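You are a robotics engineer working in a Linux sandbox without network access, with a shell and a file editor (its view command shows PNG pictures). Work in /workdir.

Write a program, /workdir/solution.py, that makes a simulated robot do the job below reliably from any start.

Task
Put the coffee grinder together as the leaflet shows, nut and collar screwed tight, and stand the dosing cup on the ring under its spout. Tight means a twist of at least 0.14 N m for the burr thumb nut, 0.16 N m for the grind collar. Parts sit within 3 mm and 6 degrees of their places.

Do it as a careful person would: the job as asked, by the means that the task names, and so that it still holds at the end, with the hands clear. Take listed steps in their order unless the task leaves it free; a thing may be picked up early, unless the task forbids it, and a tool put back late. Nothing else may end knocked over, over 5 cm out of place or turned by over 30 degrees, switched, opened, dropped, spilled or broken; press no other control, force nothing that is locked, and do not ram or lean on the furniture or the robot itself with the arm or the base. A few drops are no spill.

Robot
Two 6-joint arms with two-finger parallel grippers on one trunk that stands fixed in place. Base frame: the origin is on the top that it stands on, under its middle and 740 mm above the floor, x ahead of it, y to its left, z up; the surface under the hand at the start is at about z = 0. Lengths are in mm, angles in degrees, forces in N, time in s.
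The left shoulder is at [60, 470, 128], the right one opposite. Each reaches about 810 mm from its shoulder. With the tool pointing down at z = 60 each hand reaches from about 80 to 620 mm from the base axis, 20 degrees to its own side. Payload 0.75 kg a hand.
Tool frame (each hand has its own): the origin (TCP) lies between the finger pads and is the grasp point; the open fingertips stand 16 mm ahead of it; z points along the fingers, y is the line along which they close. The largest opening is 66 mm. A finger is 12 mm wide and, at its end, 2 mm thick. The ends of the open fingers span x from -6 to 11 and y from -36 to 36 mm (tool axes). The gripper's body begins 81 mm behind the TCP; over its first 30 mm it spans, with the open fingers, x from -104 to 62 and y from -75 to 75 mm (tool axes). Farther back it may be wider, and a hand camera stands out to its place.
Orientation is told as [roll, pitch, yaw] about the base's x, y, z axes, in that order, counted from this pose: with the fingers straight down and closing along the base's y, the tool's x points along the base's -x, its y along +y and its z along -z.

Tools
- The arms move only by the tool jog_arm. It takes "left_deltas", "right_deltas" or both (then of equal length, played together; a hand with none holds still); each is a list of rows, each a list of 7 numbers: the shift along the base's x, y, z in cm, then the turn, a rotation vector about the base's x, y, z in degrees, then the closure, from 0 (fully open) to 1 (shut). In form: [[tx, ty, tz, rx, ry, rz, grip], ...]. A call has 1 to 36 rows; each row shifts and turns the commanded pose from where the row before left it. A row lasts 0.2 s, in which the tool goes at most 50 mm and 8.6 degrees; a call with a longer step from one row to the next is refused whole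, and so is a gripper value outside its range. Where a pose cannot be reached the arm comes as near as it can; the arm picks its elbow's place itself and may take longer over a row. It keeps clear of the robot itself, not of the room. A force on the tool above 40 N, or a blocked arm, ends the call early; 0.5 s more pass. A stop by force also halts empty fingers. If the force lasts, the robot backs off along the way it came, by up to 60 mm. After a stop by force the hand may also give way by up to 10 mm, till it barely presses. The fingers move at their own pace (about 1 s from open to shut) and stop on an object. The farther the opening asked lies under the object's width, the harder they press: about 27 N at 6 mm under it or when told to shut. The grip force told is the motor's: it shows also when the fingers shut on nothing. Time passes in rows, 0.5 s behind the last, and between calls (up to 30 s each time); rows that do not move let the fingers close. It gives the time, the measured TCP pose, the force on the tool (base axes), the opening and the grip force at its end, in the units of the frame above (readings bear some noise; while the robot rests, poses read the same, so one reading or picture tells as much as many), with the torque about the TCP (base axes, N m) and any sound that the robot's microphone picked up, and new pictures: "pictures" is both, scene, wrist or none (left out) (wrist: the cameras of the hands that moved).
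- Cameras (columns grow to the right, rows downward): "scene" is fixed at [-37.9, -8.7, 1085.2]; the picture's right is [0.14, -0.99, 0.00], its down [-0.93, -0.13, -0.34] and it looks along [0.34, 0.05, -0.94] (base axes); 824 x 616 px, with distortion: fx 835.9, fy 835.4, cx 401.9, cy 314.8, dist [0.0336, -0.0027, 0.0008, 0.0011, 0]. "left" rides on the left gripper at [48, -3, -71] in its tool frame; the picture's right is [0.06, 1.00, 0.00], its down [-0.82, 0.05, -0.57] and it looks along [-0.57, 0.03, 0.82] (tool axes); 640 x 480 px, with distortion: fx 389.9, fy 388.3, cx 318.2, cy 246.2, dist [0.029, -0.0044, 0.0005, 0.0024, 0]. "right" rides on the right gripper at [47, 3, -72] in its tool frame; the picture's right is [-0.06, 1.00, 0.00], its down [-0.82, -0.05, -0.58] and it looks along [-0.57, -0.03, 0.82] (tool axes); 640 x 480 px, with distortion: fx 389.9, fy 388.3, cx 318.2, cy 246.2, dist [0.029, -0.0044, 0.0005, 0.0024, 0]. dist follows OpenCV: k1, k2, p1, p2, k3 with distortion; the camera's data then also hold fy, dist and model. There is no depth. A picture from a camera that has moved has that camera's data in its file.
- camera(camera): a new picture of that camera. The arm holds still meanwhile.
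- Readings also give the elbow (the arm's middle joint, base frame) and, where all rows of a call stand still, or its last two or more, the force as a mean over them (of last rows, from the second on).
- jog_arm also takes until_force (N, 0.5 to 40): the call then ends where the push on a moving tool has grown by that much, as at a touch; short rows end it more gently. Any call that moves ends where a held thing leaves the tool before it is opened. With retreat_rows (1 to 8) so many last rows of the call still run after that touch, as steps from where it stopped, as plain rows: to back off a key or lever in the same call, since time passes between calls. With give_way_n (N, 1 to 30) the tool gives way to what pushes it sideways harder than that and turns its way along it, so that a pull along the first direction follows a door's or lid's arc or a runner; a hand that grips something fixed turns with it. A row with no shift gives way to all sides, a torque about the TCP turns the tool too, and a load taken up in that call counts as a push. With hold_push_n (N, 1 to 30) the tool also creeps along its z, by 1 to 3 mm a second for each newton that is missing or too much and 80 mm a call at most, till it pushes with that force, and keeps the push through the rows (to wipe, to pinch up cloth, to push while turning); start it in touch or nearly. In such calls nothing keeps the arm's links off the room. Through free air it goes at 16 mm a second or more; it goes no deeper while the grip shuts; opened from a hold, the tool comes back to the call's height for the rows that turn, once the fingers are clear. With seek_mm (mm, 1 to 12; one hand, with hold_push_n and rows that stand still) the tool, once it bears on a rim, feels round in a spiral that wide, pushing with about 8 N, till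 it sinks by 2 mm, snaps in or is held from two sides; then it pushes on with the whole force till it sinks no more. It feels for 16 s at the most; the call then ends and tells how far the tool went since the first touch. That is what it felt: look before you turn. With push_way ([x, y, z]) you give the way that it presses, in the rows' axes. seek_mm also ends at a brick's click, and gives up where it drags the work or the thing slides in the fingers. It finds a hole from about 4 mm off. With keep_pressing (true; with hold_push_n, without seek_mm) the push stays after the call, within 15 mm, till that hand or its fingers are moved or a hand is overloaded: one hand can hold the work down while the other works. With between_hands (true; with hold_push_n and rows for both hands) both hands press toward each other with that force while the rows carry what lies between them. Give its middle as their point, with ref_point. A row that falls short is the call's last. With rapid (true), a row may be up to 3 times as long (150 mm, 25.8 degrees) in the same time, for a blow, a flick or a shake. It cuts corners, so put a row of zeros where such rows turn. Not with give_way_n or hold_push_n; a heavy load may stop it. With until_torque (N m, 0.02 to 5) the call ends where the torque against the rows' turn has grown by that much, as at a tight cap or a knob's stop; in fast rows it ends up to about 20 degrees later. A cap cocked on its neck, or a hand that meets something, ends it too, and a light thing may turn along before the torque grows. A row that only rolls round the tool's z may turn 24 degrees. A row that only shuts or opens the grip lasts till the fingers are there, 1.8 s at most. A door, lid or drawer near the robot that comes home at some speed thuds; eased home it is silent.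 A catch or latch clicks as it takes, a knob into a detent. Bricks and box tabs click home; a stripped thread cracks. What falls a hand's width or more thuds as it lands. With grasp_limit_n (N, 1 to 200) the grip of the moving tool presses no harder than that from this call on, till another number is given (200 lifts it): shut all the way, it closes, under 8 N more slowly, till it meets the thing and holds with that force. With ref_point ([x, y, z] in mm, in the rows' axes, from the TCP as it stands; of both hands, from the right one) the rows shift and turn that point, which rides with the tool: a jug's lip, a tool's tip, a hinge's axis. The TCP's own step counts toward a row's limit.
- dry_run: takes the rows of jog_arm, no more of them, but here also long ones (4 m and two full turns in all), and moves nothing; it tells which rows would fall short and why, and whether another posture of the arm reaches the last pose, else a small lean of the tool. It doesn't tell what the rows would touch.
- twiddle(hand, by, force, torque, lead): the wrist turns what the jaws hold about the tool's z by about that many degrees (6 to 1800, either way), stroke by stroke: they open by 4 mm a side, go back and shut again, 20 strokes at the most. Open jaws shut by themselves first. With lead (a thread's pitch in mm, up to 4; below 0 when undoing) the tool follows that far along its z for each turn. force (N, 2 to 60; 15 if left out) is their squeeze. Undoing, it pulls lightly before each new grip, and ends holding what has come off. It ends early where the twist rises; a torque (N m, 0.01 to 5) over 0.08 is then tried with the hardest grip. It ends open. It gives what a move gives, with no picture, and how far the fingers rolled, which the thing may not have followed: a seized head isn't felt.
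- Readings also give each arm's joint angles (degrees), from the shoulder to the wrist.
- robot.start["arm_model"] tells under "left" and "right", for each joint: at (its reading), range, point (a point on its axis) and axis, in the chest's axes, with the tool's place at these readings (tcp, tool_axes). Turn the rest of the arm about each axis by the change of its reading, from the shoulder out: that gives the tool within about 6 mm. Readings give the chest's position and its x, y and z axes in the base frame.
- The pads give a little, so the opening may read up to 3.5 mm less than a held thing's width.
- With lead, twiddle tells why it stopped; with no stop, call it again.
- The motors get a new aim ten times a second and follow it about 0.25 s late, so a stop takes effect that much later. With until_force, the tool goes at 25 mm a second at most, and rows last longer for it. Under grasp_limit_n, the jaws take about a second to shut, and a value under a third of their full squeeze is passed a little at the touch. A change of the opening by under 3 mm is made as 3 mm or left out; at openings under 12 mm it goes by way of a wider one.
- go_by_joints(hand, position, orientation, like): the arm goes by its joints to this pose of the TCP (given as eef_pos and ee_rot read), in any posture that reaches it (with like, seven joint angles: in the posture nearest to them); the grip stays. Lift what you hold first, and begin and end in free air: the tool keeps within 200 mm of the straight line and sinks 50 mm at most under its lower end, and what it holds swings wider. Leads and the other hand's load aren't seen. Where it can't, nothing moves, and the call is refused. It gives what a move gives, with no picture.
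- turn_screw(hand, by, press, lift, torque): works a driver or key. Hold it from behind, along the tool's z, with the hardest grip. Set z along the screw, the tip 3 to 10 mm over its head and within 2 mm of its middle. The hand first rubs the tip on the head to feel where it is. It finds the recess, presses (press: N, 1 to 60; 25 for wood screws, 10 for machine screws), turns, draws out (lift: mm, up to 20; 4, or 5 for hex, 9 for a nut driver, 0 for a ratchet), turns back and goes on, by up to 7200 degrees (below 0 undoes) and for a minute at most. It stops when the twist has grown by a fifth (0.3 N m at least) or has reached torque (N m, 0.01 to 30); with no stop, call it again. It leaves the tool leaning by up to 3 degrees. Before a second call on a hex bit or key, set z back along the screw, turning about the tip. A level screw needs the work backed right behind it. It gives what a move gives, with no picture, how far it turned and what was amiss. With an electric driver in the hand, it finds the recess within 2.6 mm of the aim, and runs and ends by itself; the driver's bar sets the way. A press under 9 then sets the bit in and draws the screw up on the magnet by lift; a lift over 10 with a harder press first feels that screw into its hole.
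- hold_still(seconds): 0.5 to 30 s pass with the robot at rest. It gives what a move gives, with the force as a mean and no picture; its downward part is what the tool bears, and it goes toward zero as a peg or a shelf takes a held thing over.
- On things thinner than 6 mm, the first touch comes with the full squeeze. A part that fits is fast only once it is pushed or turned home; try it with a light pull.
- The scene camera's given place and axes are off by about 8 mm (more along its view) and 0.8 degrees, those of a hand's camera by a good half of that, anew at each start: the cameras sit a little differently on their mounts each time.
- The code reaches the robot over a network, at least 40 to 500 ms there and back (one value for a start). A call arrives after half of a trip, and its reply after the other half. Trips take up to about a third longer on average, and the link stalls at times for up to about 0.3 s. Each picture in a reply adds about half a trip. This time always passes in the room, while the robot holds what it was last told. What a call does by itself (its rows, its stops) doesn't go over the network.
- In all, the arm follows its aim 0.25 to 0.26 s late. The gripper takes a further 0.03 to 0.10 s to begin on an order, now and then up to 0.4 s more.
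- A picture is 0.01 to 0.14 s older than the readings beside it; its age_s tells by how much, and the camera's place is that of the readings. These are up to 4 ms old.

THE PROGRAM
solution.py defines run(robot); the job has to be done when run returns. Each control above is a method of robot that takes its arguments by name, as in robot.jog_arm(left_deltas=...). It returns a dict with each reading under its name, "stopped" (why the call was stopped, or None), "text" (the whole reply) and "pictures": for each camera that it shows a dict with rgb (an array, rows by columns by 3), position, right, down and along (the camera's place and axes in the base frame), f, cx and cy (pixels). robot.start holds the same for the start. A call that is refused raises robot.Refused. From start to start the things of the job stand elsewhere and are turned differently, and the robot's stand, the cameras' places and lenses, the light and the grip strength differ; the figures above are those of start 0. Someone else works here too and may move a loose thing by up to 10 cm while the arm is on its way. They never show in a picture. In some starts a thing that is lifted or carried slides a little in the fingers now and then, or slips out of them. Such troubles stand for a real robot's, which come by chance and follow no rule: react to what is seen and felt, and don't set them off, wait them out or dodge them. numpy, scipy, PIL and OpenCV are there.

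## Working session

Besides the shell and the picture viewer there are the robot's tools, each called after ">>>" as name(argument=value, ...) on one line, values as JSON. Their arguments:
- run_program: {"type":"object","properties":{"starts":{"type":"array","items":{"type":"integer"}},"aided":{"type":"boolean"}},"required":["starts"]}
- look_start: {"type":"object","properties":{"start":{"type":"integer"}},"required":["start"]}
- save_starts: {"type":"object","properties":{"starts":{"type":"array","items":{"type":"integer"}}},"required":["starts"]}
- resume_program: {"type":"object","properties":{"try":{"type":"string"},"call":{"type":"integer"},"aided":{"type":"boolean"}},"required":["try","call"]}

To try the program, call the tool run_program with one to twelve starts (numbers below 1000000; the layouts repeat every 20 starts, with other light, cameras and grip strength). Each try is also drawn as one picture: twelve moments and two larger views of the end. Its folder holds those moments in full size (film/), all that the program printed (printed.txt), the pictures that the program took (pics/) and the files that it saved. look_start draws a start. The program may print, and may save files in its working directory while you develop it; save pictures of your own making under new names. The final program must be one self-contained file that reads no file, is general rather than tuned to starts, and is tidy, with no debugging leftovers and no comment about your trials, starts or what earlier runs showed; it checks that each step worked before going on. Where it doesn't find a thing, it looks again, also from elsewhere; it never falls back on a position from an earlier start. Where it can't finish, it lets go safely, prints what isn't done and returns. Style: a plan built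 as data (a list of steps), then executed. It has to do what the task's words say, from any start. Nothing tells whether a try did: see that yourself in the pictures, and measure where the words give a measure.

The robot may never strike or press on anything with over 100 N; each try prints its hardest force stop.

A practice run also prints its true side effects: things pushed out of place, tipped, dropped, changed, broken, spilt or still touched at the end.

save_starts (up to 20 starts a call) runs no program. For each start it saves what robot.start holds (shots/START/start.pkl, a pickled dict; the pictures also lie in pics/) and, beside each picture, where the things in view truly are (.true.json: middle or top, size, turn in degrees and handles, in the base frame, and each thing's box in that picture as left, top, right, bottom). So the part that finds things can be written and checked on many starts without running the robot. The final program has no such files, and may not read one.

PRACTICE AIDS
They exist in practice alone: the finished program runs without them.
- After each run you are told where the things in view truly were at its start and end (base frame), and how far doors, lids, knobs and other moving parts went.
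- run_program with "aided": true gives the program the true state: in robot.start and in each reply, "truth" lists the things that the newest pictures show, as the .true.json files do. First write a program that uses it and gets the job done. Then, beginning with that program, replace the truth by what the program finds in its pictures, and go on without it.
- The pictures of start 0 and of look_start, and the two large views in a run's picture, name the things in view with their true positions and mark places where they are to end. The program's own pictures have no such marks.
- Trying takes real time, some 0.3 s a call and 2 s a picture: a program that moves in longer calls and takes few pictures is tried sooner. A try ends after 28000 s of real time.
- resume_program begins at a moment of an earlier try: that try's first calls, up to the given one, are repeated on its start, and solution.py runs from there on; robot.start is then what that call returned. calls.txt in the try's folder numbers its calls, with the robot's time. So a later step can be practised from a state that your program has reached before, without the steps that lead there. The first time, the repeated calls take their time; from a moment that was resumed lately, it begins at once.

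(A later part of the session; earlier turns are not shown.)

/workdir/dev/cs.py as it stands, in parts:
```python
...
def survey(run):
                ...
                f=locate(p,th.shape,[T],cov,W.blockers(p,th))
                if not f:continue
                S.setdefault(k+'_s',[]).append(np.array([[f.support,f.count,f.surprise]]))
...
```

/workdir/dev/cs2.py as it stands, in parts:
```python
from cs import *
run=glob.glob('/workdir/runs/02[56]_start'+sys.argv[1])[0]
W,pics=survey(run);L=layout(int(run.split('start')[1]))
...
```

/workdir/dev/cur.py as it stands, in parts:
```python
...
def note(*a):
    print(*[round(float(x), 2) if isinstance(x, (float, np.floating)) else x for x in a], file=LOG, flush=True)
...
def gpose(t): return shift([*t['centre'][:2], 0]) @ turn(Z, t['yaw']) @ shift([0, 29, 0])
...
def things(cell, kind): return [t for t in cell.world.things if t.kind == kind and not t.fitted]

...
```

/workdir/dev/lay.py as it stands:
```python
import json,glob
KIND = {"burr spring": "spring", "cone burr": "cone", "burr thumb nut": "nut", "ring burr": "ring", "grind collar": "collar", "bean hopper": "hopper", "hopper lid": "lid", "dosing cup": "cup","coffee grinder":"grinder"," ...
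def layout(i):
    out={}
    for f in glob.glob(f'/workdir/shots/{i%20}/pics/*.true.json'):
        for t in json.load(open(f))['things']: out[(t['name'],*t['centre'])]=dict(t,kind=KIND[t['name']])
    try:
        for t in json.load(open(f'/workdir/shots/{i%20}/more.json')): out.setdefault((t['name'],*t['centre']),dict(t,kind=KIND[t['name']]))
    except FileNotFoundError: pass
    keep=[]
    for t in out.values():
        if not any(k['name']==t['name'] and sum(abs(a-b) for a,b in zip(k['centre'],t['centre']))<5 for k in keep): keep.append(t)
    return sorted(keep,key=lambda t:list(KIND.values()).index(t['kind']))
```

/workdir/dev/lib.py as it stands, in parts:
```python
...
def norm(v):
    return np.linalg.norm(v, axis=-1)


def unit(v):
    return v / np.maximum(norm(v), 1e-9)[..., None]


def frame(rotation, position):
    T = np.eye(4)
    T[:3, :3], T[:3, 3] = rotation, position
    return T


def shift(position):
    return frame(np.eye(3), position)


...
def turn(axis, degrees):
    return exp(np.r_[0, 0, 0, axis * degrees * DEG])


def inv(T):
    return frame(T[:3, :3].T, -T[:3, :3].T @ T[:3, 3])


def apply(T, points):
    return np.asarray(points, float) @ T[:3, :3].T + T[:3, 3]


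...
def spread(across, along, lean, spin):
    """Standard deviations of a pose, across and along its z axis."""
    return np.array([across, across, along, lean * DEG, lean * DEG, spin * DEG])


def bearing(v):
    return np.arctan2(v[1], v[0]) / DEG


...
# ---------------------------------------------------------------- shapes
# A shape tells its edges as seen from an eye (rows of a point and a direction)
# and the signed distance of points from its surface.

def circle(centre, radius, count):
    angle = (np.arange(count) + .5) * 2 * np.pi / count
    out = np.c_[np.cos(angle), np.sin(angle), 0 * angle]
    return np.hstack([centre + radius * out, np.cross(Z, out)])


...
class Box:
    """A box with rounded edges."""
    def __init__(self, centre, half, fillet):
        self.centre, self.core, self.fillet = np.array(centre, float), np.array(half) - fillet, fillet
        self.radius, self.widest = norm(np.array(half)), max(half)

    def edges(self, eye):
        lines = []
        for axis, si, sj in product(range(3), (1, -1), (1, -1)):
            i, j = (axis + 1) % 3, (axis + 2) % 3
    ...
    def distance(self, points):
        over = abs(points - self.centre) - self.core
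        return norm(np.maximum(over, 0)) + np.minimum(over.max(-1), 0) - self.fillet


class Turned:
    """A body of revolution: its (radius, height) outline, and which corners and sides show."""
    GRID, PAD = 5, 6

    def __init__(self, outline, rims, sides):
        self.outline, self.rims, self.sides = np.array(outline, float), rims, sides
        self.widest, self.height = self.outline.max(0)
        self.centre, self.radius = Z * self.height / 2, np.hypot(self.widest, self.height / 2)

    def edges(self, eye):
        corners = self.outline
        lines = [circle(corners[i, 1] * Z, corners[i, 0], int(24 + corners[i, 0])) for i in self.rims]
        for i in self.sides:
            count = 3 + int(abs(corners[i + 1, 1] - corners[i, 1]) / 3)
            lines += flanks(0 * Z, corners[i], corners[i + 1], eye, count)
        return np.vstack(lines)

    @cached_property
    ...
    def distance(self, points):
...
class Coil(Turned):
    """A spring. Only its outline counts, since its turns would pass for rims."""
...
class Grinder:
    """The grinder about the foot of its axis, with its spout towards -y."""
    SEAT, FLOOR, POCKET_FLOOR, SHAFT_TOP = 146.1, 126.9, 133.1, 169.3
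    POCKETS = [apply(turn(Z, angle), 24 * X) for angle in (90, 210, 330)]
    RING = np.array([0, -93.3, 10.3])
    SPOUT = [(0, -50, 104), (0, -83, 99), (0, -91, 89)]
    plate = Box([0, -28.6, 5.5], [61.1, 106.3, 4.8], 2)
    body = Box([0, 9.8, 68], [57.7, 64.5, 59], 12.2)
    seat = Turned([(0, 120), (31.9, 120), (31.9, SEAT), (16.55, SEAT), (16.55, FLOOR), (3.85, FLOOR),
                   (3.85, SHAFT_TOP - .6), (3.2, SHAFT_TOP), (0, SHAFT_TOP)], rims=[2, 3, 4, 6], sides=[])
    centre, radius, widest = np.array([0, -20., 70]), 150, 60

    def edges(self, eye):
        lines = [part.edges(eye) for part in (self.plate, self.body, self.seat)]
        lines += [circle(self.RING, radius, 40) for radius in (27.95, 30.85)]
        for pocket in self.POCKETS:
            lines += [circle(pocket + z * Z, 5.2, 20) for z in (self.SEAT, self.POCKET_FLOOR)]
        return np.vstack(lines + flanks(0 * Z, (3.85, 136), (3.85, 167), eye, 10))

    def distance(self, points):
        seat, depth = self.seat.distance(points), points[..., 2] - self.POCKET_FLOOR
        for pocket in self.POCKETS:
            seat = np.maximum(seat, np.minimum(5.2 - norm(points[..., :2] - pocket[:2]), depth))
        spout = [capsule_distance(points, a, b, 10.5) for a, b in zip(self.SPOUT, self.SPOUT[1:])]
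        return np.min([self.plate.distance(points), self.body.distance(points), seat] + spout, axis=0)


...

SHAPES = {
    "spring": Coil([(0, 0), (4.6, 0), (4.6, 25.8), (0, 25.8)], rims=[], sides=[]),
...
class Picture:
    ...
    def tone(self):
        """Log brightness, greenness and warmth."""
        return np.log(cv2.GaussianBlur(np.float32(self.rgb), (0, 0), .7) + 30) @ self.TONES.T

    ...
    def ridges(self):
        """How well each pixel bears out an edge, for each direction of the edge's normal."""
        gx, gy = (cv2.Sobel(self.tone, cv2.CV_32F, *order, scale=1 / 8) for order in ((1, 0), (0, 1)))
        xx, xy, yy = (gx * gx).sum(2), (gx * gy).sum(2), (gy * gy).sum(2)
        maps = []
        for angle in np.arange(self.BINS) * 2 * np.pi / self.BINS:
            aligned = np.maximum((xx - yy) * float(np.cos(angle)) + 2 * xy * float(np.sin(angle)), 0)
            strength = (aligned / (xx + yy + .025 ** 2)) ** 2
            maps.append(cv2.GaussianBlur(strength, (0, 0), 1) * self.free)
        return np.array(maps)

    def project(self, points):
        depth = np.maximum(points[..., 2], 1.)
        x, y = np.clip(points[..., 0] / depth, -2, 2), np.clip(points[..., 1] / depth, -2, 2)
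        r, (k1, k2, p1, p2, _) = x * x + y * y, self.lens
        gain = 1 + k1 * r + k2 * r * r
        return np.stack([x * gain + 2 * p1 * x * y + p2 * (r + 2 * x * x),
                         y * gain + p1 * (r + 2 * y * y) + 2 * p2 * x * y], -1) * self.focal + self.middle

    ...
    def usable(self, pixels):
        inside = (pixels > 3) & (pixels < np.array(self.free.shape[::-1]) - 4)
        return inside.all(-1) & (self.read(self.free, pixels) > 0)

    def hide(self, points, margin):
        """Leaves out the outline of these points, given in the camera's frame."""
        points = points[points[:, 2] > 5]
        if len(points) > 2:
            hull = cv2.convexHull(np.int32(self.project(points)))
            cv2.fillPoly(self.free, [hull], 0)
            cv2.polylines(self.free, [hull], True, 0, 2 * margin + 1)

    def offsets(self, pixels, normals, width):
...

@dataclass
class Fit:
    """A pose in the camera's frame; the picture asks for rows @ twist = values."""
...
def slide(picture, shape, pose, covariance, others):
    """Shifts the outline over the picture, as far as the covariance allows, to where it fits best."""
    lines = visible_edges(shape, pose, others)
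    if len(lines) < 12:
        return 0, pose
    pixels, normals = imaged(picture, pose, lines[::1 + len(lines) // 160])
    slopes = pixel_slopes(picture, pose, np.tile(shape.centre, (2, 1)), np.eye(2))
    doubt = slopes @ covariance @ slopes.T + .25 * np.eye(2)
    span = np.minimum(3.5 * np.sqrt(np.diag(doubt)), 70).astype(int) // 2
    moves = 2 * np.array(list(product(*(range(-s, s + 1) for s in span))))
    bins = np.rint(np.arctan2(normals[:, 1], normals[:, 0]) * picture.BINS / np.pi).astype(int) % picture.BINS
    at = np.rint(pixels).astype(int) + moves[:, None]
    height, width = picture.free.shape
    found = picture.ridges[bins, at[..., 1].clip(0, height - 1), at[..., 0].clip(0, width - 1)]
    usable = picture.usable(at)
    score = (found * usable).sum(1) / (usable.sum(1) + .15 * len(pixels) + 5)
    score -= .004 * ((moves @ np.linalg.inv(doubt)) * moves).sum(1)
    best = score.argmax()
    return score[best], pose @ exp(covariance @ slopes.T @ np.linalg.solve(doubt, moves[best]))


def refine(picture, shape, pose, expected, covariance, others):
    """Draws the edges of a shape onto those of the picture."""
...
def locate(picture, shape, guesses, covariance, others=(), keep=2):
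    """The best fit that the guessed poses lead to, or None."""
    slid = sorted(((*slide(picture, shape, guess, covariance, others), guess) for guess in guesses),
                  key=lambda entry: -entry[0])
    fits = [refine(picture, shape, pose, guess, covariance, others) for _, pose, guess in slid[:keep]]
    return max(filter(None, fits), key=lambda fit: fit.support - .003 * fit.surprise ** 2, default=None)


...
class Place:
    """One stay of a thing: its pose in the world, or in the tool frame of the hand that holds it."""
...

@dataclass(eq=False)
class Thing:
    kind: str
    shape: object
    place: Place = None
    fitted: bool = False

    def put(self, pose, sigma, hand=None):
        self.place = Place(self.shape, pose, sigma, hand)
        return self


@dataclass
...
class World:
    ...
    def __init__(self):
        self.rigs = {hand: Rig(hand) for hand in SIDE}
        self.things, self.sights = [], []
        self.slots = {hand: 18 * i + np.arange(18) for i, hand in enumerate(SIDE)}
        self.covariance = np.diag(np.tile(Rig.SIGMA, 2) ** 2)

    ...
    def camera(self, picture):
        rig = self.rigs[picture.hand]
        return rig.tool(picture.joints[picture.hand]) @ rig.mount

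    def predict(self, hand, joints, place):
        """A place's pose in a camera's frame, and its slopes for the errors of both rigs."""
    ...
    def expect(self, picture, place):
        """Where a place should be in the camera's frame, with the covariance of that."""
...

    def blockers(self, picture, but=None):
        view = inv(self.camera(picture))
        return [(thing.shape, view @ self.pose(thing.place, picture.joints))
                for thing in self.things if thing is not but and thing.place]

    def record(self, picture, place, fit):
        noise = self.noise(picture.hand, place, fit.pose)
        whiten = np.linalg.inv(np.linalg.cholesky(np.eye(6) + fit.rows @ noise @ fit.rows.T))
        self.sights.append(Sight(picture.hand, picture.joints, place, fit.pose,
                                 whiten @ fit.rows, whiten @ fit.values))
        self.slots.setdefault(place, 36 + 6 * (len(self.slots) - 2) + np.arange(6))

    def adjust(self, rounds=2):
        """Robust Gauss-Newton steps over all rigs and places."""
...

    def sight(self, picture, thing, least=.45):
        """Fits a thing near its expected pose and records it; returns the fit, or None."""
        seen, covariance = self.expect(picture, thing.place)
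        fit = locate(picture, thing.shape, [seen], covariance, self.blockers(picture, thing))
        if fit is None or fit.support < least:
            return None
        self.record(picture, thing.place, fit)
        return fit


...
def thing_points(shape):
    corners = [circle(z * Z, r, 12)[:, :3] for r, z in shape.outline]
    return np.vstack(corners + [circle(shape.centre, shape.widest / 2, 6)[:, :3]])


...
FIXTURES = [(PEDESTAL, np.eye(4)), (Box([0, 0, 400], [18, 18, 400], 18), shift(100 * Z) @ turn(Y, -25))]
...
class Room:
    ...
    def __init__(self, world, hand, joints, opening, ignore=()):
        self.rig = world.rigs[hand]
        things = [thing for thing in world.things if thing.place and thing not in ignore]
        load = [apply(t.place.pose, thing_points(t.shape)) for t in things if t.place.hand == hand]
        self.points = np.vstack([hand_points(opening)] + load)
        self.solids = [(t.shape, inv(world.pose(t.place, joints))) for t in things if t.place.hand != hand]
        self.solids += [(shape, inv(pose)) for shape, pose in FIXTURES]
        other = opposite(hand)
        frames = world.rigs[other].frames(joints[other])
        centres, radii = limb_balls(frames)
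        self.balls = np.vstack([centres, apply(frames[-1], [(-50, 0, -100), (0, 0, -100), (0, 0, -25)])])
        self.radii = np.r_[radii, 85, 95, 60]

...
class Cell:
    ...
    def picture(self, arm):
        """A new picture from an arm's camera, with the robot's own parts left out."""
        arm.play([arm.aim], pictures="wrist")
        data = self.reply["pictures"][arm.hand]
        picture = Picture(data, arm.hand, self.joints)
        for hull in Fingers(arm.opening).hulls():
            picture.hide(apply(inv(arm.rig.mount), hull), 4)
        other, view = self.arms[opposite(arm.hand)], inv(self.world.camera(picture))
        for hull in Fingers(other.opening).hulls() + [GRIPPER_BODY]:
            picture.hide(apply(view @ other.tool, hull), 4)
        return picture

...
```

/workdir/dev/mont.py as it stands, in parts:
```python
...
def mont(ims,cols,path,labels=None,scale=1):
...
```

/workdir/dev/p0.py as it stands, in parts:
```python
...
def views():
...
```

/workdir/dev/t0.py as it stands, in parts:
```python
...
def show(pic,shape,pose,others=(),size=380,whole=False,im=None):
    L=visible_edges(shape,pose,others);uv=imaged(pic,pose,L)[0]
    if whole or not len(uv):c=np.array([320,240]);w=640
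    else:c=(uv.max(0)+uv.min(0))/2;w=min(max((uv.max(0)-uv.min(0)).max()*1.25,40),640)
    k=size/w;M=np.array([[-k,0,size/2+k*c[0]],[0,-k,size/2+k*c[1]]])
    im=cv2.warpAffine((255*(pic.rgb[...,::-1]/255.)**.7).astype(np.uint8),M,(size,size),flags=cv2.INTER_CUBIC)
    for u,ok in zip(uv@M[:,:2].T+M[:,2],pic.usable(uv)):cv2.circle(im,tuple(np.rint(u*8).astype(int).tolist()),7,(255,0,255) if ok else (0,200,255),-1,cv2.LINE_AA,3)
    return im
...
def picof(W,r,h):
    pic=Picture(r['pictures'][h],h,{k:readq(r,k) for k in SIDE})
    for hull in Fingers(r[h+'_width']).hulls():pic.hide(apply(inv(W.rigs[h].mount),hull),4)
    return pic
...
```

View /workdir/pics/a.png

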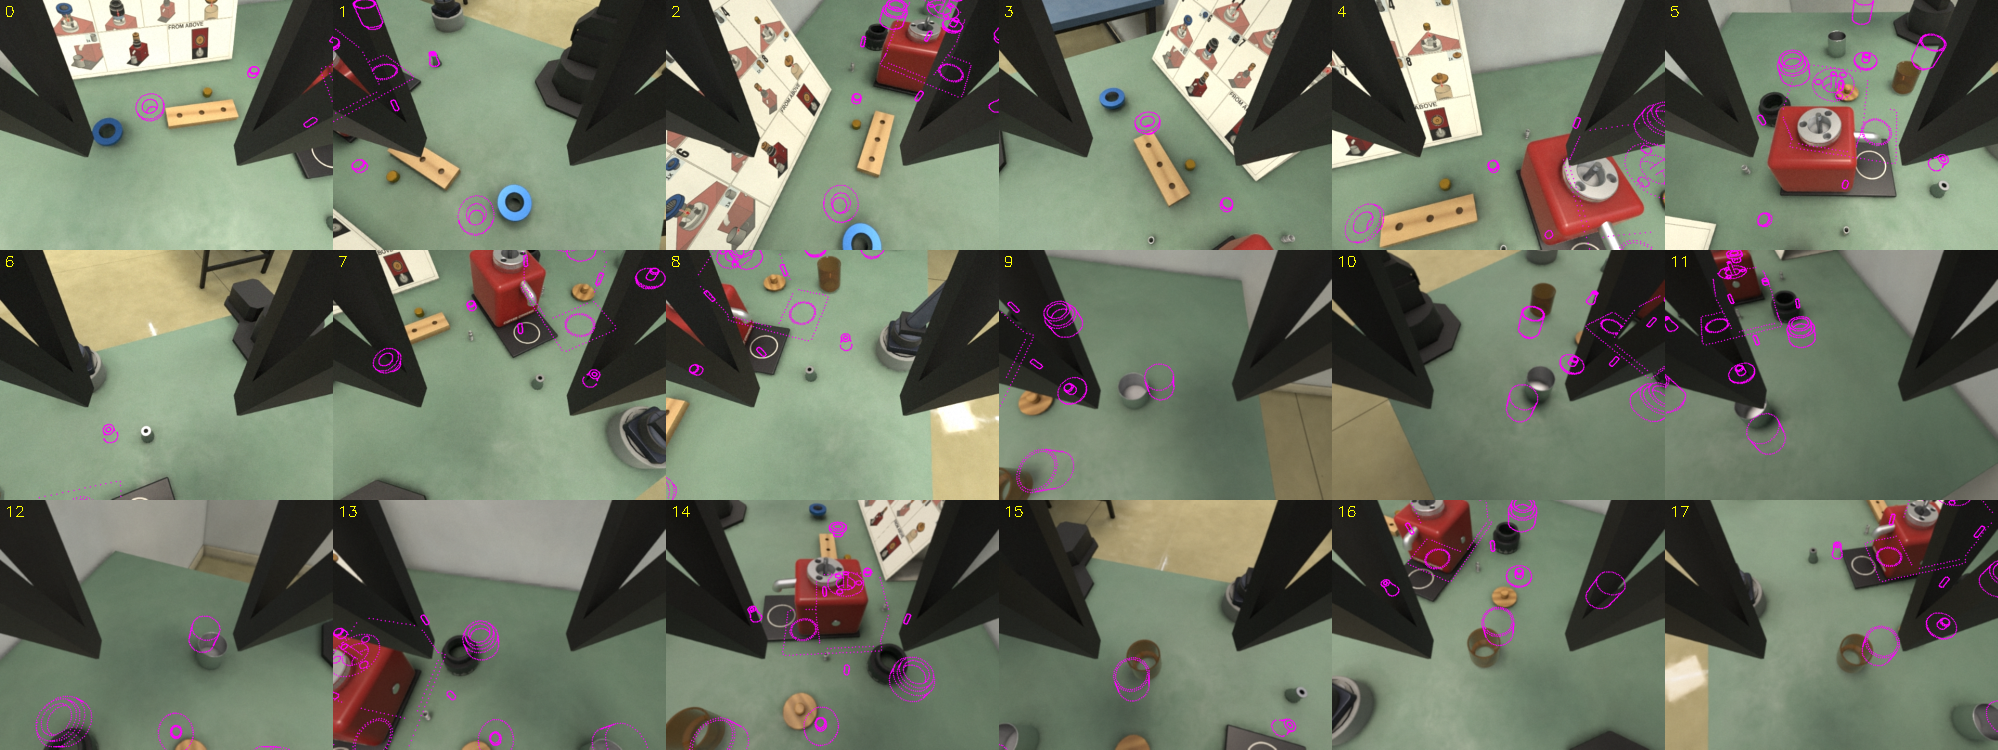

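```bash
cd /workdir/dev; cat > cs3.py <<'E'
from cs import *
run=glob.glob('/workdir/runs/02[56]_start'+sys.argv[1])[0]
W,pics=survey(run);L=layout(int(run.split('start')[1]))
G=Thing('grinder',Grinder()).put(gpose(L[0]),spread(1,.2,.2,1));ims=[]
for i in (2,4,5,7,14):
    p=pics[i];T,cov=W.expect(p,G.place);t=time.time();sc,T1=slide(p,G.shape,T,cov,[]);t=time.time()-t;f=refine(p,G.shape,T1,T,cov,[]);print(i,sc,f.support,f.count,f.surprise,t)
    ims.append([show(p,G.shape,x,whole=True) for x in (T,T1,f.pose)])
mont([i[k] for k in range(3) for i in ims],5,'/workdir/pics/a.png')
E
python3 cs3.py 30
```

```text
2 0.09735377538894212 0.2686516782424769 339 3.2388104425228588 0.08143854141235352
4 0.05099112235249046 0.18278786848458908 182 2.2188493588962093 0.10208392143249512
5 0.09931021891418315 0.29543624200373275 281 1.8122713998399305 0.0760798454284668
7 0.20024229677824162 0.3600079587542433 279 3.7255531663647883 0.10634803771972656
14 0.08383844779373549 0.19126284201594093 192 2.1506553319187156 0.09140729904174805
```

View /workdir/pics/a.png

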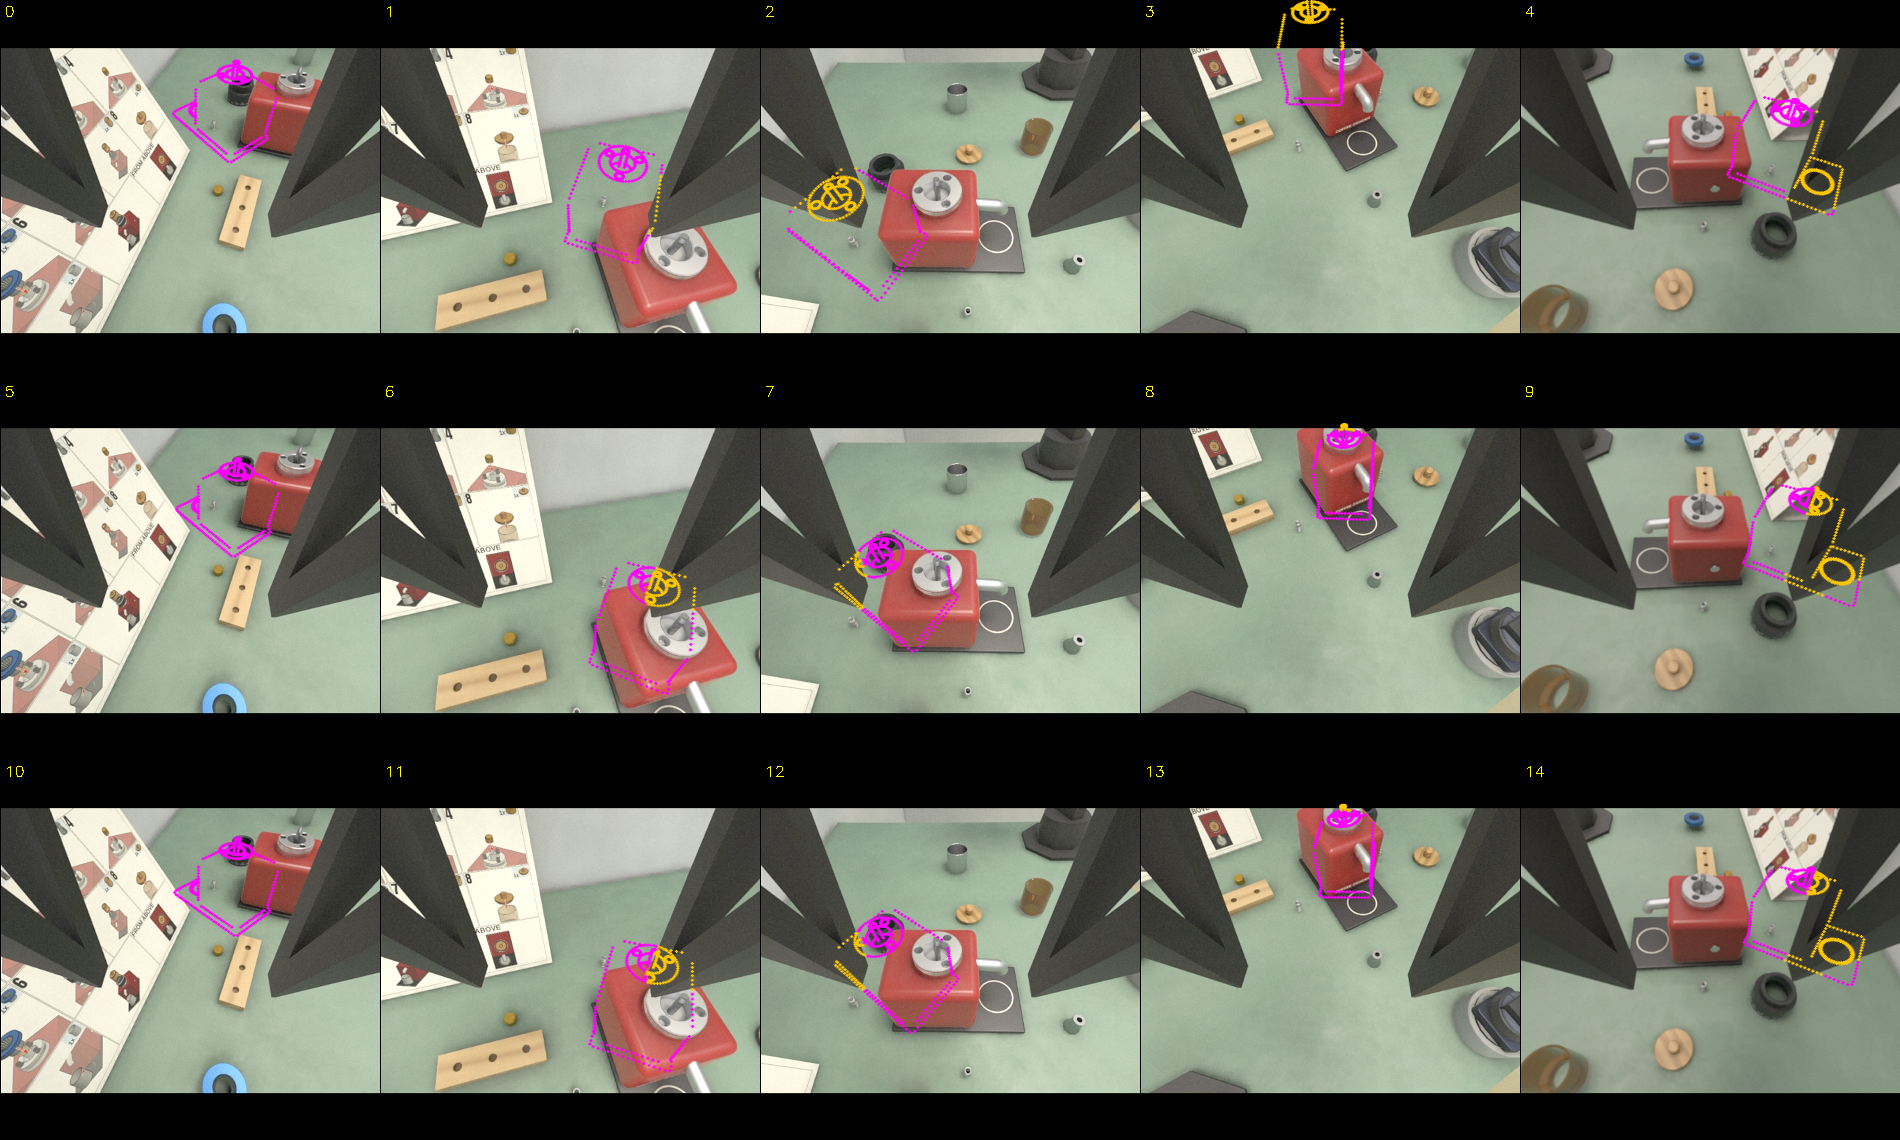

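```bash
cd /workdir/dev; sed -i "s/key=lambda t:list(KIND.values()).index(t\['kind'\]))/key=lambda t:(t['kind']!='grinder',list(KIND.values()).index(t['kind'])))/" lay.py; sed -i 's/if not f:continue/if not f or not p.usable(p.project(apply(T,thing_points(th.shape)))).all():continue/' cs.py; time python3 cs.py
```

```text
[13, 13, 13, 13, 13, 13, 13, 13, 13, 13, 13, 13, 13, 13, 13, 13, 13, 13, 13, 13]
20 [0.87 0.83 0.88 0.85 0.85 0.87 0.76 0.88 0.83 0.77 0.87 0.86 0.85 0.87 0.79]
21 [0.85 0.85 0.84 0.86 0.84 0.86 0.78 0.87 0.88 0.89 0.82 0.9  0.91]
22 [0.85 0.86 0.85 0.86 0.81 0.83 0.87 0.87 0.86 0.86 0.87 0.86 0.85 0.82 0.74]
23 [0.86 0.85 0.84 0.78 0.84 0.86 0.81 0.86 0.87 0.87 0.9  0.9  0.87 0.89]
25 [0.86 0.84 0.83 0.78 0.86 0.89 0.86 0.88 0.9  0.85 0.89 0.83 0.86 0.89]
26 [0.86 0.83 0.85 0.72 0.85 0.78 0.83 0.86 0.9  0.88 0.89 0.9  0.89 0.9 ]
28 [0.85 0.82 0.83 0.87 0.86 0.88 0.76 0.88 0.84 0.82 0.9  0.83 0.83 0.85]
29 [0.82 0.84 0.76 0.76 0.82 0.88 0.87 0.88 0.86 0.83 0.89 0.9 ]
24 [0.86 0.82 0.87 0.83 0.85 0.75 0.85 0.81 0.78 0.89 0.86]
27 [0.87 0.77 0.77 0.82 0.89 0.88 0.88 0.88 0.9  0.89 0.87 0.86 0.85 0.86 0.86]
30 [0.84 0.82 0.79 0.86 0.78 0.82 0.81 0.84 0.88 0.82 0.89 0.87 0.85 0.84 0.89]
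31 [0.82 0.83 0.86 0.87 0.77 0.85 0.89 0.85 0.89 0.85 0.88 0.89 0.9  0.86 0.86 0.89]
32 [0.84 0.57 0.84 0.81 0.76 0.84 0.86 0.82 0.85 0.87 0.82 0.84 0.85]
33 [0.87 0.84 0.83 0.83 0.87 0.89 0.89 0.9  0.9  0.9  0.9 ]
34 [0.85 0.85 0.83 0.83 0.83 0.87 0.75 0.9  0.9  0.87 0.76]
35 [0.86 0.79 0.8  0.81 0.85 0.89 0.85 0.87 0.85 0.89 0.89 0.83 0.9  0.87 0.76]
36 [0.85 0.84 0.84 0.81 0.84 0.78 0.83 0.88 0.86 0.85 0.8 ]
37 [0.87 0.84 0.76 0.83 0.88 0.89 0.88 0.86 0.87 0.9  0.9 ]
38 [0.83 0.84 0.76 0.76 0.85 0.86 0.88 0.89 0.83 0.88 0.9  0.9  0.87 0.84 0.83]
39 [0.87 0.83 0.8  0.87 0.85 0.88 0.82 0.86 0.86 0.89 0.89 0.77 0.87 0.85]
block      4650 [-0.32  0.11  0.19  0.24  0.31] [-0.12 -0.08 -0.07 -0.06 -0.06] [0.18 0.2  0.21 0.22 0.25]
collar     3128 [-1.41 -1.18 -0.99 -0.74 -0.39] [-0.14 -0.12 -0.09 -0.06 -0.03] [-0.01 -0.    0.01  0.01  0.03]
collar_s   92 [0.72 0.75 0.77 0.78 0.82] [229.55 256.   258.   264.25 275.45] [0.59 1.23 1.55 2.18 2.82]
cone       3094 [-0.92 -0.49 -0.41 -0.16  0.39] [-0.13 -0.11 -0.04 -0.01  0.01] [-0.02 -0.01 -0.    0.01  0.03]
cone_s     119 [0.75 0.79 0.82 0.84 0.88] [104. 110. 116. 118. 119.] [1.18 1.62 1.98 2.37 2.73]
cup        2548 [-0.61 -0.34 -0.23  0.06  0.52] [-0.14 -0.13 -0.09  0.    0.01] [-0.01 -0.    0.    0.01  0.02]
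cup_s      98 [0.62 0.7  0.73 0.76 0.81] [100.25 119.   120.   121.   121.15] [2.2  2.97 3.94 4.57 5.69]
grinder    1675 [-0.84 -0.71 -0.53 -0.32  0.19] [-0.52 -0.45 -0.36 -0.28 -0.12] [0.01 0.23 0.3  0.36 0.42]
hopper     3000 [-0.76 -0.65 -0.56 -0.46 -0.15] [-0.11 -0.08 -0.06 -0.04 -0.02] [0.01 0.14 0.19 0.22 0.26]
hopper_s   100 [0.61 0.66 0.69 0.72 0.78] [167. 168. 178. 186. 192.] [0.55 0.94 1.28 1.55 2.1 ]
leaflet    2047 [-0.55  0.03  0.37  0.44  0.52] [-0.26 -0.11 -0.1  -0.1  -0.09] [0.03 0.04 0.04 0.05 0.21]
lid        4142 [-0.63 -0.21 -0.03  0.07  0.21] [-0.1  -0.08 -0.07 -0.06 -0.05] [0.21 0.25 0.27 0.29 0.32]
lid_s      109 [0.67 0.71 0.74 0.76 0.79] [166. 181. 190. 194. 197.] [0.8  1.18 1.82 2.23 2.9 ]
nut        2970 [-0.72 -0.42 -0.3  -0.13  0.45] [0.04 0.12 0.14 0.16 0.2 ] [0.25 0.38 0.42 0.44 0.47]
nut_s      135 [0.77 0.8  0.82 0.84 0.86] [87.7 96.5 97.  98.  98. ] [0.72 1.21 1.68 2.38 3.58]
ring       2496 [-0.94 -0.73 -0.5  -0.24  0.11] [-0.14 -0.11 -0.09 -0.05 -0.02] [-0.38 -0.35 -0.24 -0.01  0.01]
ring_s     96 [0.76 0.78 0.81 0.83 0.85] [142.   144.75 148.   152.25 159.  ] [0.51 0.79 1.04 1.32 2.02]
spring     6948 [-0.68 -0.24 -0.07  0.05  0.19] [-0.12 -0.11 -0.1  -0.08 -0.05] [0.   0.01 0.01 0.02 0.03]
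spring_s   386 [0.63 0.7  0.75 0.79 0.85] [44. 44. 44. 44. 44.] [1.61 2.72 3.72 5.23 7.04]
table      360 [4.76 4.85 4.91 4.98 5.08] [0.1  0.11 0.12 0.13 0.14] [-0.06 -0.03 -0.02 -0.01  0.02]
tablevar   92040 [-0.27 -0.08 -0.01  0.05  0.14] [-0.04 -0.01 -0.    0.01  0.01] [-0.01 -0.    0.    0.    0.12]
real	1m33.700s
user	1m33.102s
sys	0m0.497s
```

```bash
cd /workdir; cp -r src src_s3; python3 - <<'E'
import re
p='src/20_shapes.py';s=open(p).read()
s=s.replace('''# A shape tells its edges as seen from an eye (rows of a point and a direction)
# and the signed distance of points from its surface.''','''# A shape tells its edges as seen from an eye (rows of a point and a direction), the signed
# distance of points from its surface, some points of its skin, and the poses it can rest in.''')
s=s.replace('''        self.radius, self.widest = norm(np.array(half)), max(half)
''','''        self.radius, self.widest = norm(np.array(half)), max(half)
        steps = np.array(list(product((-1, -.5, 0, .5, 1), repeat=3)))
        self.skin = self.centre + steps[(abs(steps) == 1).sum(1) >= 2] * half
        self.rests = [turn(Z, yaw) for yaw in range(0, 180, 15)]
''')
s=s.replace('''class Turned:
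''','''class Leaflet(Box):
    """A leaning sheet that faces the robot; the box behind it takes in its props."""

    def __init__(self):
        super().__init__([90, 0, 148.5], [90, 210, 148.5], 1)
        self.skin = self.skin[self.skin[:, 0] == 0]
        self.rests = [turn(Z, yaw) @ turn(Y, 26.8) for yaw in range(-50, 51, 10)]


class Turned:
''')
s=s.replace('''np.hypot(self.widest, self.height / 2)
''','''np.hypot(self.widest, self.height / 2)
        hull = cv2.convexHull(np.float32(np.vstack([self.outline, [(0, 0), (0, self.height)]])))[:, 0]
        self.skin = np.vstack([circle(z * Z, r, 12)[:, :3] for r, z in hull if r > 0])
        self.rests = [np.eye(4)]
        for a, b in zip(hull, np.roll(hull, -1, 0)):
            along = unit(b - a)
            if max(a[0], b[0]) > 0 and min(a[1], b[1]) < self.height and norm(b - a) > 9 and along[0] < .9:
                self.rests += [turn(Z, yaw) @ turn(Y, bearing(along)) for yaw in range(0, 360, 15)]
        self.rests.append(turn(Y, 180))
''')
s=s.replace('''    centre, radius, widest = np.array([0, -20., 70]), 150, 60
''','''    centre, radius, widest = np.array([0, -20., 70]), 150, 60
    skin = np.vstack([plate.skin, body.skin, seat.skin])
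''')
s=s[:s.index('SHAPES = {')]+'''SPRING = Coil([(0, 0), (4.6, 0), (4.6, 25.8), (0, 25.8)], rims=[], sides=[])
CONE = Turned([(4, 0), (12.6, 0), (12.6, 4.7), (8.85, 18.3), (8.85, 34), (4, 34)], rims=[1, 4, 5], sides=[1, 2, 3])
NUT = Turned([(0, .5), (9.95, .5), (9.95, 13.4), (8.6, 15.1), (0, 15.1)], rims=[1, 2, 3], sides=[1])
RING = Turned([(12.6, .5), (16, .5), (16, 20.2), (28.7, 20.2), (28.7, 29.7), (15.8, 29.7)],
              rims=[0, 1, 3, 4, 5], sides=[1, 3])
COLLAR = Turned([(32.5, 0), (36.1, 0), (36.1, 35.5), (28.75, 35.5), (28.75, 51.6), (21.65, 51.6), (21.65, 33.5),
                 (32.5, 32.5)], rims=[1, 2, 3, 4, 5, 6], sides=[1, 3])
HOPPER = Turned([(15, .5), (20.8, .5), (20.8, 12.1), (28.75, 12.1), (28.75, 67.9), (25.7, 67.9), (25.7, 15)],
                rims=[1, 3, 4, 5], sides=[1, 3])
LID = Turned([(0, .5), (25.2, .5), (25.2, 7.3), (29, 7.3), (29, 10.2), (8.85, 10.2), (8.85, 25.8), (7, 28), (0, 28)],
             rims=[1, 3, 4, 5, 6, 7], sides=[1, 5])
CUP = Turned([(0, .3), (27, .3), (26.8, 57.7), (26, 57.7), (24, 2), (0, 2)], rims=[1, 2], sides=[1])
'''
open(p,'w').write(s)

p='src/30_vision.py';s=open(p).read()
s=s.replace('''            maps.append(cv2.GaussianBlur(strength, (0, 0), 1) * self.free)
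        return np.array(maps)
''','''            maps.append(np.uint8(255 * cv2.GaussianBlur(strength, (0, 0), 1)) * self.free)
        return np.array(maps)

    @cached_property
    def table_tone(self):
        tones = self.tone[::4, ::4][self.free[::4, ::4] > 0]
        green = tones[(tones[:, 1] > .05) & (abs(tones[:, 2]) < .1)]
        return np.median(green if len(green) else tones, axis=0)

    def coloured(self, bounds):
        """The pixels whose tones, counted from the table's, lie within the bounds."""
        low, high = np.float64(np.transpose(bounds) + self.table_tone)
        return cv2.inRange(self.tone, low, high) & self.free
''')
s=s.replace('''    def hide(self, points, margin):
        """Leaves out the outline of these points, given in the camera's frame."""
        points = points[points[:, 2] > 5]
        if len(points) > 2:
            hull = cv2.convexHull(np.int32(self.project(points)))
            cv2.fillPoly(self.free, [hull], 0)
            cv2.polylines(self.free, [hull], True, 0, 2 * margin + 1)
''','''    def hide(self, mask, points, margin):
        """Blanks the outline of these points, given in the camera's frame."""
        points = points[points[:, 2] > 5]
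        if len(points) > 2:
            hull = cv2.convexHull(np.int32(self.project(points)))
            cv2.fillPoly(mask, [hull], 0)
            cv2.polylines(mask, [hull], True, 0, 2 * margin + 1)
''')
s=s.replace("score = (found * usable).sum(1) / (","score = (found * usable).sum(1) / 255 / (")
open(p,'w').write(s)

p='src/40_world.py';s=open(p).read()
s=s.replace('''@dataclass(eq=False)
class Thing:
    kind: str
    shape: object
    place: Place = None
    fitted: bool = False
''','''@dataclass(eq=False)
class Thing:
    """A thing with its colour; a part also has the height and width at which it is pinched."""
    name: str
    shape: object
    colour: tuple
    pinch: float = 0
    width: float = 0
    squeeze: float = 200
    place: Place = None
    fitted: bool = False
''')
s=s.replace('''@dataclass
class Sight:''','''def inventory():
    """The things, in the order in which they are sought. Colours bound brightness, greenness and warmth."""
    steel = (-.9, 1), (-.2, -.05), (-.06, .06)
    return [
        Thing("grinder", Grinder(), ((-2, 1), (-1, -.24), (.1, 1))),
        Thing("leaflet", Leaflet(), ((.15, 1), (-.16, -.05), (-.02, .12))),
        Thing("block", Box([0, 0, 8], [75, 22, 8], 1), ((-.2, 1), (-.15, -.02), (.13, .32))),
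        Thing("ring burr", RING, ((-2, 1), (-.3, .05), (-1, -.14)), 25.5, 57.5),
        Thing("collar", COLLAR, ((-3, -.55), (-.2, -.01), (-.07, .07)), 44, 57.5),
        Thing("lid", LID, ((-.45, 1), (-.15, -.01), (.17, .4)), 17, 17.7),
        Thing("hopper", HOPPER, ((-1.1, -.25), (-.15, .01), (.08, .32)), 56, 57.5, squeeze=15),
        Thing("cup", CUP, steel, 46, 54, squeeze=15),
        Thing("thumb nut", NUT, ((-1, 1), (.02, .4), (.2, .7)), 8.5, 19.9),
        Thing("cone burr", CONE, steel, 24, 17.7),
        *(Thing(f"spring {number}", SPRING, steel, 17, 9.6) for number in (1, 2, 3)),
    ]


@dataclass
class Sight:''')
s=s.replace("self.things, self.sights = [], []","self.things, self.sights = {thing.name: thing for thing in inventory()}, []")
s=s.replace('''    def blockers(self, picture, but=None):
        view = inv(self.camera(picture))
        return [(thing.shape, view @ self.pose(thing.place, picture.joints))
                for thing in self.things if thing is not but and thing.place]
''','''    def known(self, *but):
        return [thing for thing in self.things.values() if thing.place and thing not in but]

    def blockers(self, picture, but):
        view = inv(self.camera(picture))
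        return [(thing.shape, view @ self.pose(thing.place, picture.joints)) for thing in self.known(but)]
''')
s=s[:s.index('    def sight(self')]+'''    def fit(self, picture, thing, place=None):
        """Fits a thing's edges near where it is expected; None if too little of it shows."""
        seen, covariance = self.expect(picture, place or thing.place)
        return locate(picture, thing.shape, [seen], covariance, self.blockers(picture, thing))

    def sight(self, picture, thing, least=.5):
        """Corrects the map by a picture of a thing; returns the fit, or None if there is no good one."""
        fit = self.fit(picture, thing)
        if fit is None or fit.support < least:
            return None
        self.record(picture, thing.place, fit)
        return fit
'''
open(p,'w').write(s)

p='src/50_motion.py';s=open(p).read()
s=re.sub(r'def thing_points.*?\n\n\n','',s,flags=re.S)
s=s.replace("things = [thing for thing in world.things if thing.place and thing not in ignore]","things = world.known(*ignore)")
s=s.replace("thing_points(t.shape)","t.shape.skin")
s=s.replace("picture.hide(apply","picture.hide(picture.free, apply")
open(p,'w').write(s)
E
cat > src/55_finding.py <<'E'


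# ---------------------------------------------------------------- finding things

SEARCH_AREA = (-70, 740), (-600, 600)


def resting(shape, rest):
    """The pose of a shape that lies in this attitude on the table, with its middle over the origin."""
    skin = apply(rest, shape.skin)
    return shift(-np.r_[skin[:, :2].mean(0), skin[:, 2].min()]) @ rest


class Search:
    """Looks over the table for the silhouette of a shape in a thing's colour, in several pictures at once."""

    def __init__(self, world, pictures, thing, shape):
        self.shape, self.views = shape, []
        self.middle = shape.skin.mean(0)
        scales = np.linspace(.55, 1.45, 97)[np.random.default_rng(0).permutation(97)]
        self.probes = self.middle + scales[:, None] * (np.resize(shape.skin, (97, 3)) - self.middle)
        self.inner = scales < 1
        self.solids = FIXTURES + [(t.shape, t.place.pose) for t in world.known(thing) if not t.place.hand]
        for picture in pictures:
            view, shown = inv(world.camera(picture)), picture.free.copy()
            for other, pose in world.blockers(picture, thing) + [(s, view @ pose) for s, pose in FIXTURES]:
                picture.hide(shown, apply(pose, other.skin), 1)
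            shown[[0, -1]] = shown[:, [0, -1]] = 0
            self.views.append((picture, view, shown + (picture.coloured(thing.colour) & shown)))

    def read(self, points, widen=0):
        """For each picture and point: 0 if hidden, 2 if in the colour, else 1."""
        for picture, view, marks in self.views:
            seen = apply(view, points)
            marks = cv2.dilate(marks, np.ones((widen, widen))) if widen else marks
            yield picture.read(marks, picture.project(seen)) * (seen[..., 2] > 60)

    def contrast(self, poses):
        """How much more of the colour lies inside the silhouette than around it."""
        points = self.probes @ poses[:, :3, :3].swapaxes(1, 2) + poses[:, None, :3, 3]
        hits, seen = np.zeros((2,) + points.shape[:2])
        for marks in self.read(np.float32(points)):
            hits, seen = hits + (marks == 2), seen + (marks > 0)
        inside, around = (hits[:, part].sum(1) / (seen[:, part].sum(1) + 40) for part in (self.inner, ~self.inner))
        return inside - around

    def polish(self, pose, step):
        for share in (.6, .3, .15, .08):
            pivot = shift(apply(pose, self.middle))
            poses = np.array([shift((x * step, y * step, 0)) @ pivot @ turn(Z, yaw * 12) @ inv(pivot) @ pose
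                              for x, y, yaw in product((0, -share, share), repeat=3)])
            scores = self.contrast(poses)
            pose = poses[scores.argmax()]
        return scores.max(), pose

    def best(self, rests, count):
        """The likeliest poses, each with its contrast."""
        step = min(self.shape.radius / 4, 25)
        rests = np.array([resting(self.shape, rest) for rest in rests])
        height = np.mean([apply(rest, self.middle)[2] for rest in rests])
        spots = np.stack(np.meshgrid(*(np.arange(*span, step) for span in SEARCH_AREA), [height]), -1).reshape(-1, 3)
        marks = np.array(list(self.read(np.float32(spots), widen=int(2 * step))))
        share = (marks == 2).sum(0) / ((marks > 0).sum(0) + .5)
        spots = spots[share > .45]
        for shape, pose in self.solids:
            spots = spots[shape.distance(apply(inv(pose), spots)) > 0]
        if not len(spots):
            return []
        poses = np.tile(rests, (len(spots), 1, 1, 1))
        poses[..., :2, 3] += spots[:, None, :2]
        scores = self.contrast(poses[:, 0]) if len(rests) > 1 else np.zeros(len(spots))
        poses = poses[np.argsort(-scores)[:6000 // len(rests)]].reshape(-1, 4, 4)
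        scores, found = self.contrast(poses), []
        while len(found) < count and scores.max() > .05:
            pose = poses[scores.argmax()]
            found.append(self.polish(pose, step))
            alike = (norm(poses[:, :2, 3] - pose[:2, 3]) < 6 * step) & (abs(poses[:, 2, 2] - pose[2, 2]) < .3)
            scores[alike] = 0
        return sorted(found, key=lambda entry: -entry[0])


def showing(world, pictures, thing, place):
    """The pictures in which enough of a thing would show, those with the most first."""
    counts = []
    for picture in pictures:
        seen = world.predict(picture.hand, picture.joints, place)[0]
        pixels = picture.project(apply(seen, thing.shape.skin))
        counts.append(picture.usable(pixels).mean() * (apply(seen, thing.shape.centre)[2] > 60))
    return [pictures[i] for i in np.argsort(counts)[::-1] if counts[i] > .4]


def sight_in_all(world, pictures, thing):
    for picture in showing(world, pictures, thing, thing.place):
        if world.sight(picture, thing, least=.6) and thing.name == "grinder":
            world.adjust()
    world.adjust()


def find_grinder(world, pictures):
    grinder = world.things["grinder"]
    body = grinder.shape.body
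    for _, pose in Search(world, pictures, grinder, body).best(body.rests[:6], 1):
        poses = [shift(apply(pose, body.centre) * (1, 1, 0)) @ turn(Z, yaw) @ shift(-body.centre * (1, 1, 0))
                 for yaw in range(0, 360, 10)]
        places = [Place(grinder.shape, pose, spread(20, .2, .2, 8)) for pose in poses]
        for picture in showing(world, pictures, grinder, places[0]):
            guesses = [world.expect(picture, place)[0] for place in places]
            fit = locate(picture, grinder.shape, guesses, world.expect(picture, places[0])[1], keep=10)
            if fit and fit.support > .68 and fit.count > 150:
                pose = world.camera(picture) @ fit.pose
                grinder.put(shift(pose[:3, 3] * (1, 1, 0)) @ turn(Z, bearing(pose[:3, 0])), spread(40, .2, .2, 10))
                world.record(picture, grinder.place, fit)
                world.adjust(3)
                sight_in_all(world, [other for other in pictures if other is not picture], grinder)
                return True
    return False


def find(world, pictures, thing, fallen=False):
    """Seeks a thing on the table and enters it in the map; returns whether it is there."""
    thing.place = None
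    if thing.name == "grinder":
        return find_grinder(world, pictures)
    rests = thing.shape.rests[:None if fallen or not thing.width else 1]
    found, verdicts = Search(world, pictures, thing, thing.shape).best(rests, 5), []
    for contrast, pose in found:
        place = Place(thing.shape, pose, np.array([3, 3, 3, .1, .1, .1]) if pose[2, 2] < .99 else spread(4, .2, .2, .01))
        if thing.width:
            fits = [world.fit(picture, thing, place) for picture in showing(world, pictures, thing, place)[:5]]
            supports = [fit.support for fit in fits if fit]
            support = sum(supports) / (len(supports) + .1)
            note("    ", thing.name, contrast, pose[:3, 3], np.array(supports))
            if support > .52:
                verdicts.append((support + contrast, place))
        elif contrast > .2:
            note("    ", thing.name, contrast, pose[:3, 3])
            verdicts.append((contrast, place))
    if verdicts:
        thing.place = max(verdicts, key=lambda verdict: verdict[0])[1]
        if thing.width:
            sight_in_all(world, pictures, thing)
    return bool(verdicts)
E
python3 build.py; cd dev; sed -i 's/pic.hide(apply/pic.hide(pic.free,apply/' t0.py; cat > fd.py <<'E'
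from cs import *
import lib
V=len(sys.argv)>1
lib.note=(lambda *a:print(*[round(float(x),2) if isinstance(x,(float,np.floating)) else x for x in a])) if V else lambda *a:None
def one(run):
    W,pics=survey(run);L=layout(int(run.split('start')[1]));out=[];t0=time.time()
    for th in W.things.values():
        t=time.time();ok=find(W,pics,th)
        if V:print(th.name,ok,round(time.time()-t,1))
    for th in W.things.values():
        k=[t for t in L if t['kind'] in th.name.split()]
        if not th.place:out.append(th.name+' MISSING');continue
        P=th.place.pose;c=apply(P,[0,-29,0] if th.name=='grinder' else [0,0,0])
        if th.name=='leaflet':c=c+96.5*unit(P[:3,0]*(1,1,0))
        t=min(k,key=lambda t:norm(c[:2]-t['centre'][:2]));e='%.0f'%norm(c[:2]-t['centre'][:2])
        if not th.width:e+='/%.0f'%((bearing(P[:3,0])-t['yaw']-90*(th.name=='leaflet')+(90 if th.name=='block' else 180))%(180 if th.name=='block' else 360)-(90 if th.name=='block' else 180))
        out.append(th.name[:3]+' '+e)
    pickle.dump(W,open('/workdir/dev/W%s.pkl'%run[-2:],'wb'))
    return '%s %.0fs '%(run[-2:],time.time()-t0)+' '.join(out)
runs=sorted(glob.glob('/workdir/runs/02[56]_start'+(sys.argv[1] if V else '*')),key=lambda r:r[-2:])
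if V:print(one(runs[0]))
else:
    from multiprocessing import Pool
    for l in Pool(2).imap(one,runs):print(l,flush=True)
E
export OMP_NUM_THREADS=1; python3 fd.py 36
```

```text
grinder True 4.0
     leaflet 0.67 [478.86 386.99   0.  ]
     leaflet 0.39 [603.73 253.72   0.  ]
     leaflet 0.38 [607.93 108.12   0.  ]
     leaflet 0.37 [461.98 211.55   0.  ]
     leaflet 0.37 [531.6  536.39   0.  ]
leaflet True 0.5
     block 0.71 [418.11 222.02   0.  ]
     block 0.4 [594.89 -50.02   0.  ]
block True 0.2
     ring burr 0.44 [390.32 357.71  -0.5 ] [0.77 0.75 0.82 0.82 0.78]Traceback (most recent call last):
  File "/workdir/dev/fd.py", line 21, in <module>
    if V:print(one(runs[0]))
               ~~~^^^^^^^^^
  File "/workdir/dev/fd.py", line 8, in one
    t=time.time();ok=find(W,pics,th)
                     ~~~~^^^^^^^^^^^
  File "/workdir/dev/lib.py", line 1124, in find
    sight_in_all(world, pictures, thing)
    ~~~~~~~~~~~~^^^^^^^^^^^^^^^^^^^^^^^^
  File "/workdir/dev/lib.py", line 1077, in sight_in_all
    if world.sight(picture, thing, least=.6) and thing.name == "grinder":
       ~~~~~~~~~~~^^^^^^^^^^^^^^^^^^^^^^^^^^
  File "/workdir/dev/lib.py", line 702, in sight
    fit = self.fit(picture, thing)
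  File "/workdir/dev/lib.py", line 697, in fit
    seen, covariance = self.expect(picture, place or thing.place)
                       ~~~~~~~~~~~^^^^^^^^^^^^^^^^^^^^^^^^^^^^^^^
  File "/workdir/dev/lib.py", line 654, in expect
    doubt = slopes @ self.covariance[np.ix_(index, index)] @ slopes.T
                     ~~~~~~~~~~~~~~~^^^^^^^^^^^^^^^^^^^^^^
IndexError: index 54 is out of bounds for axis 0 with size 54
```

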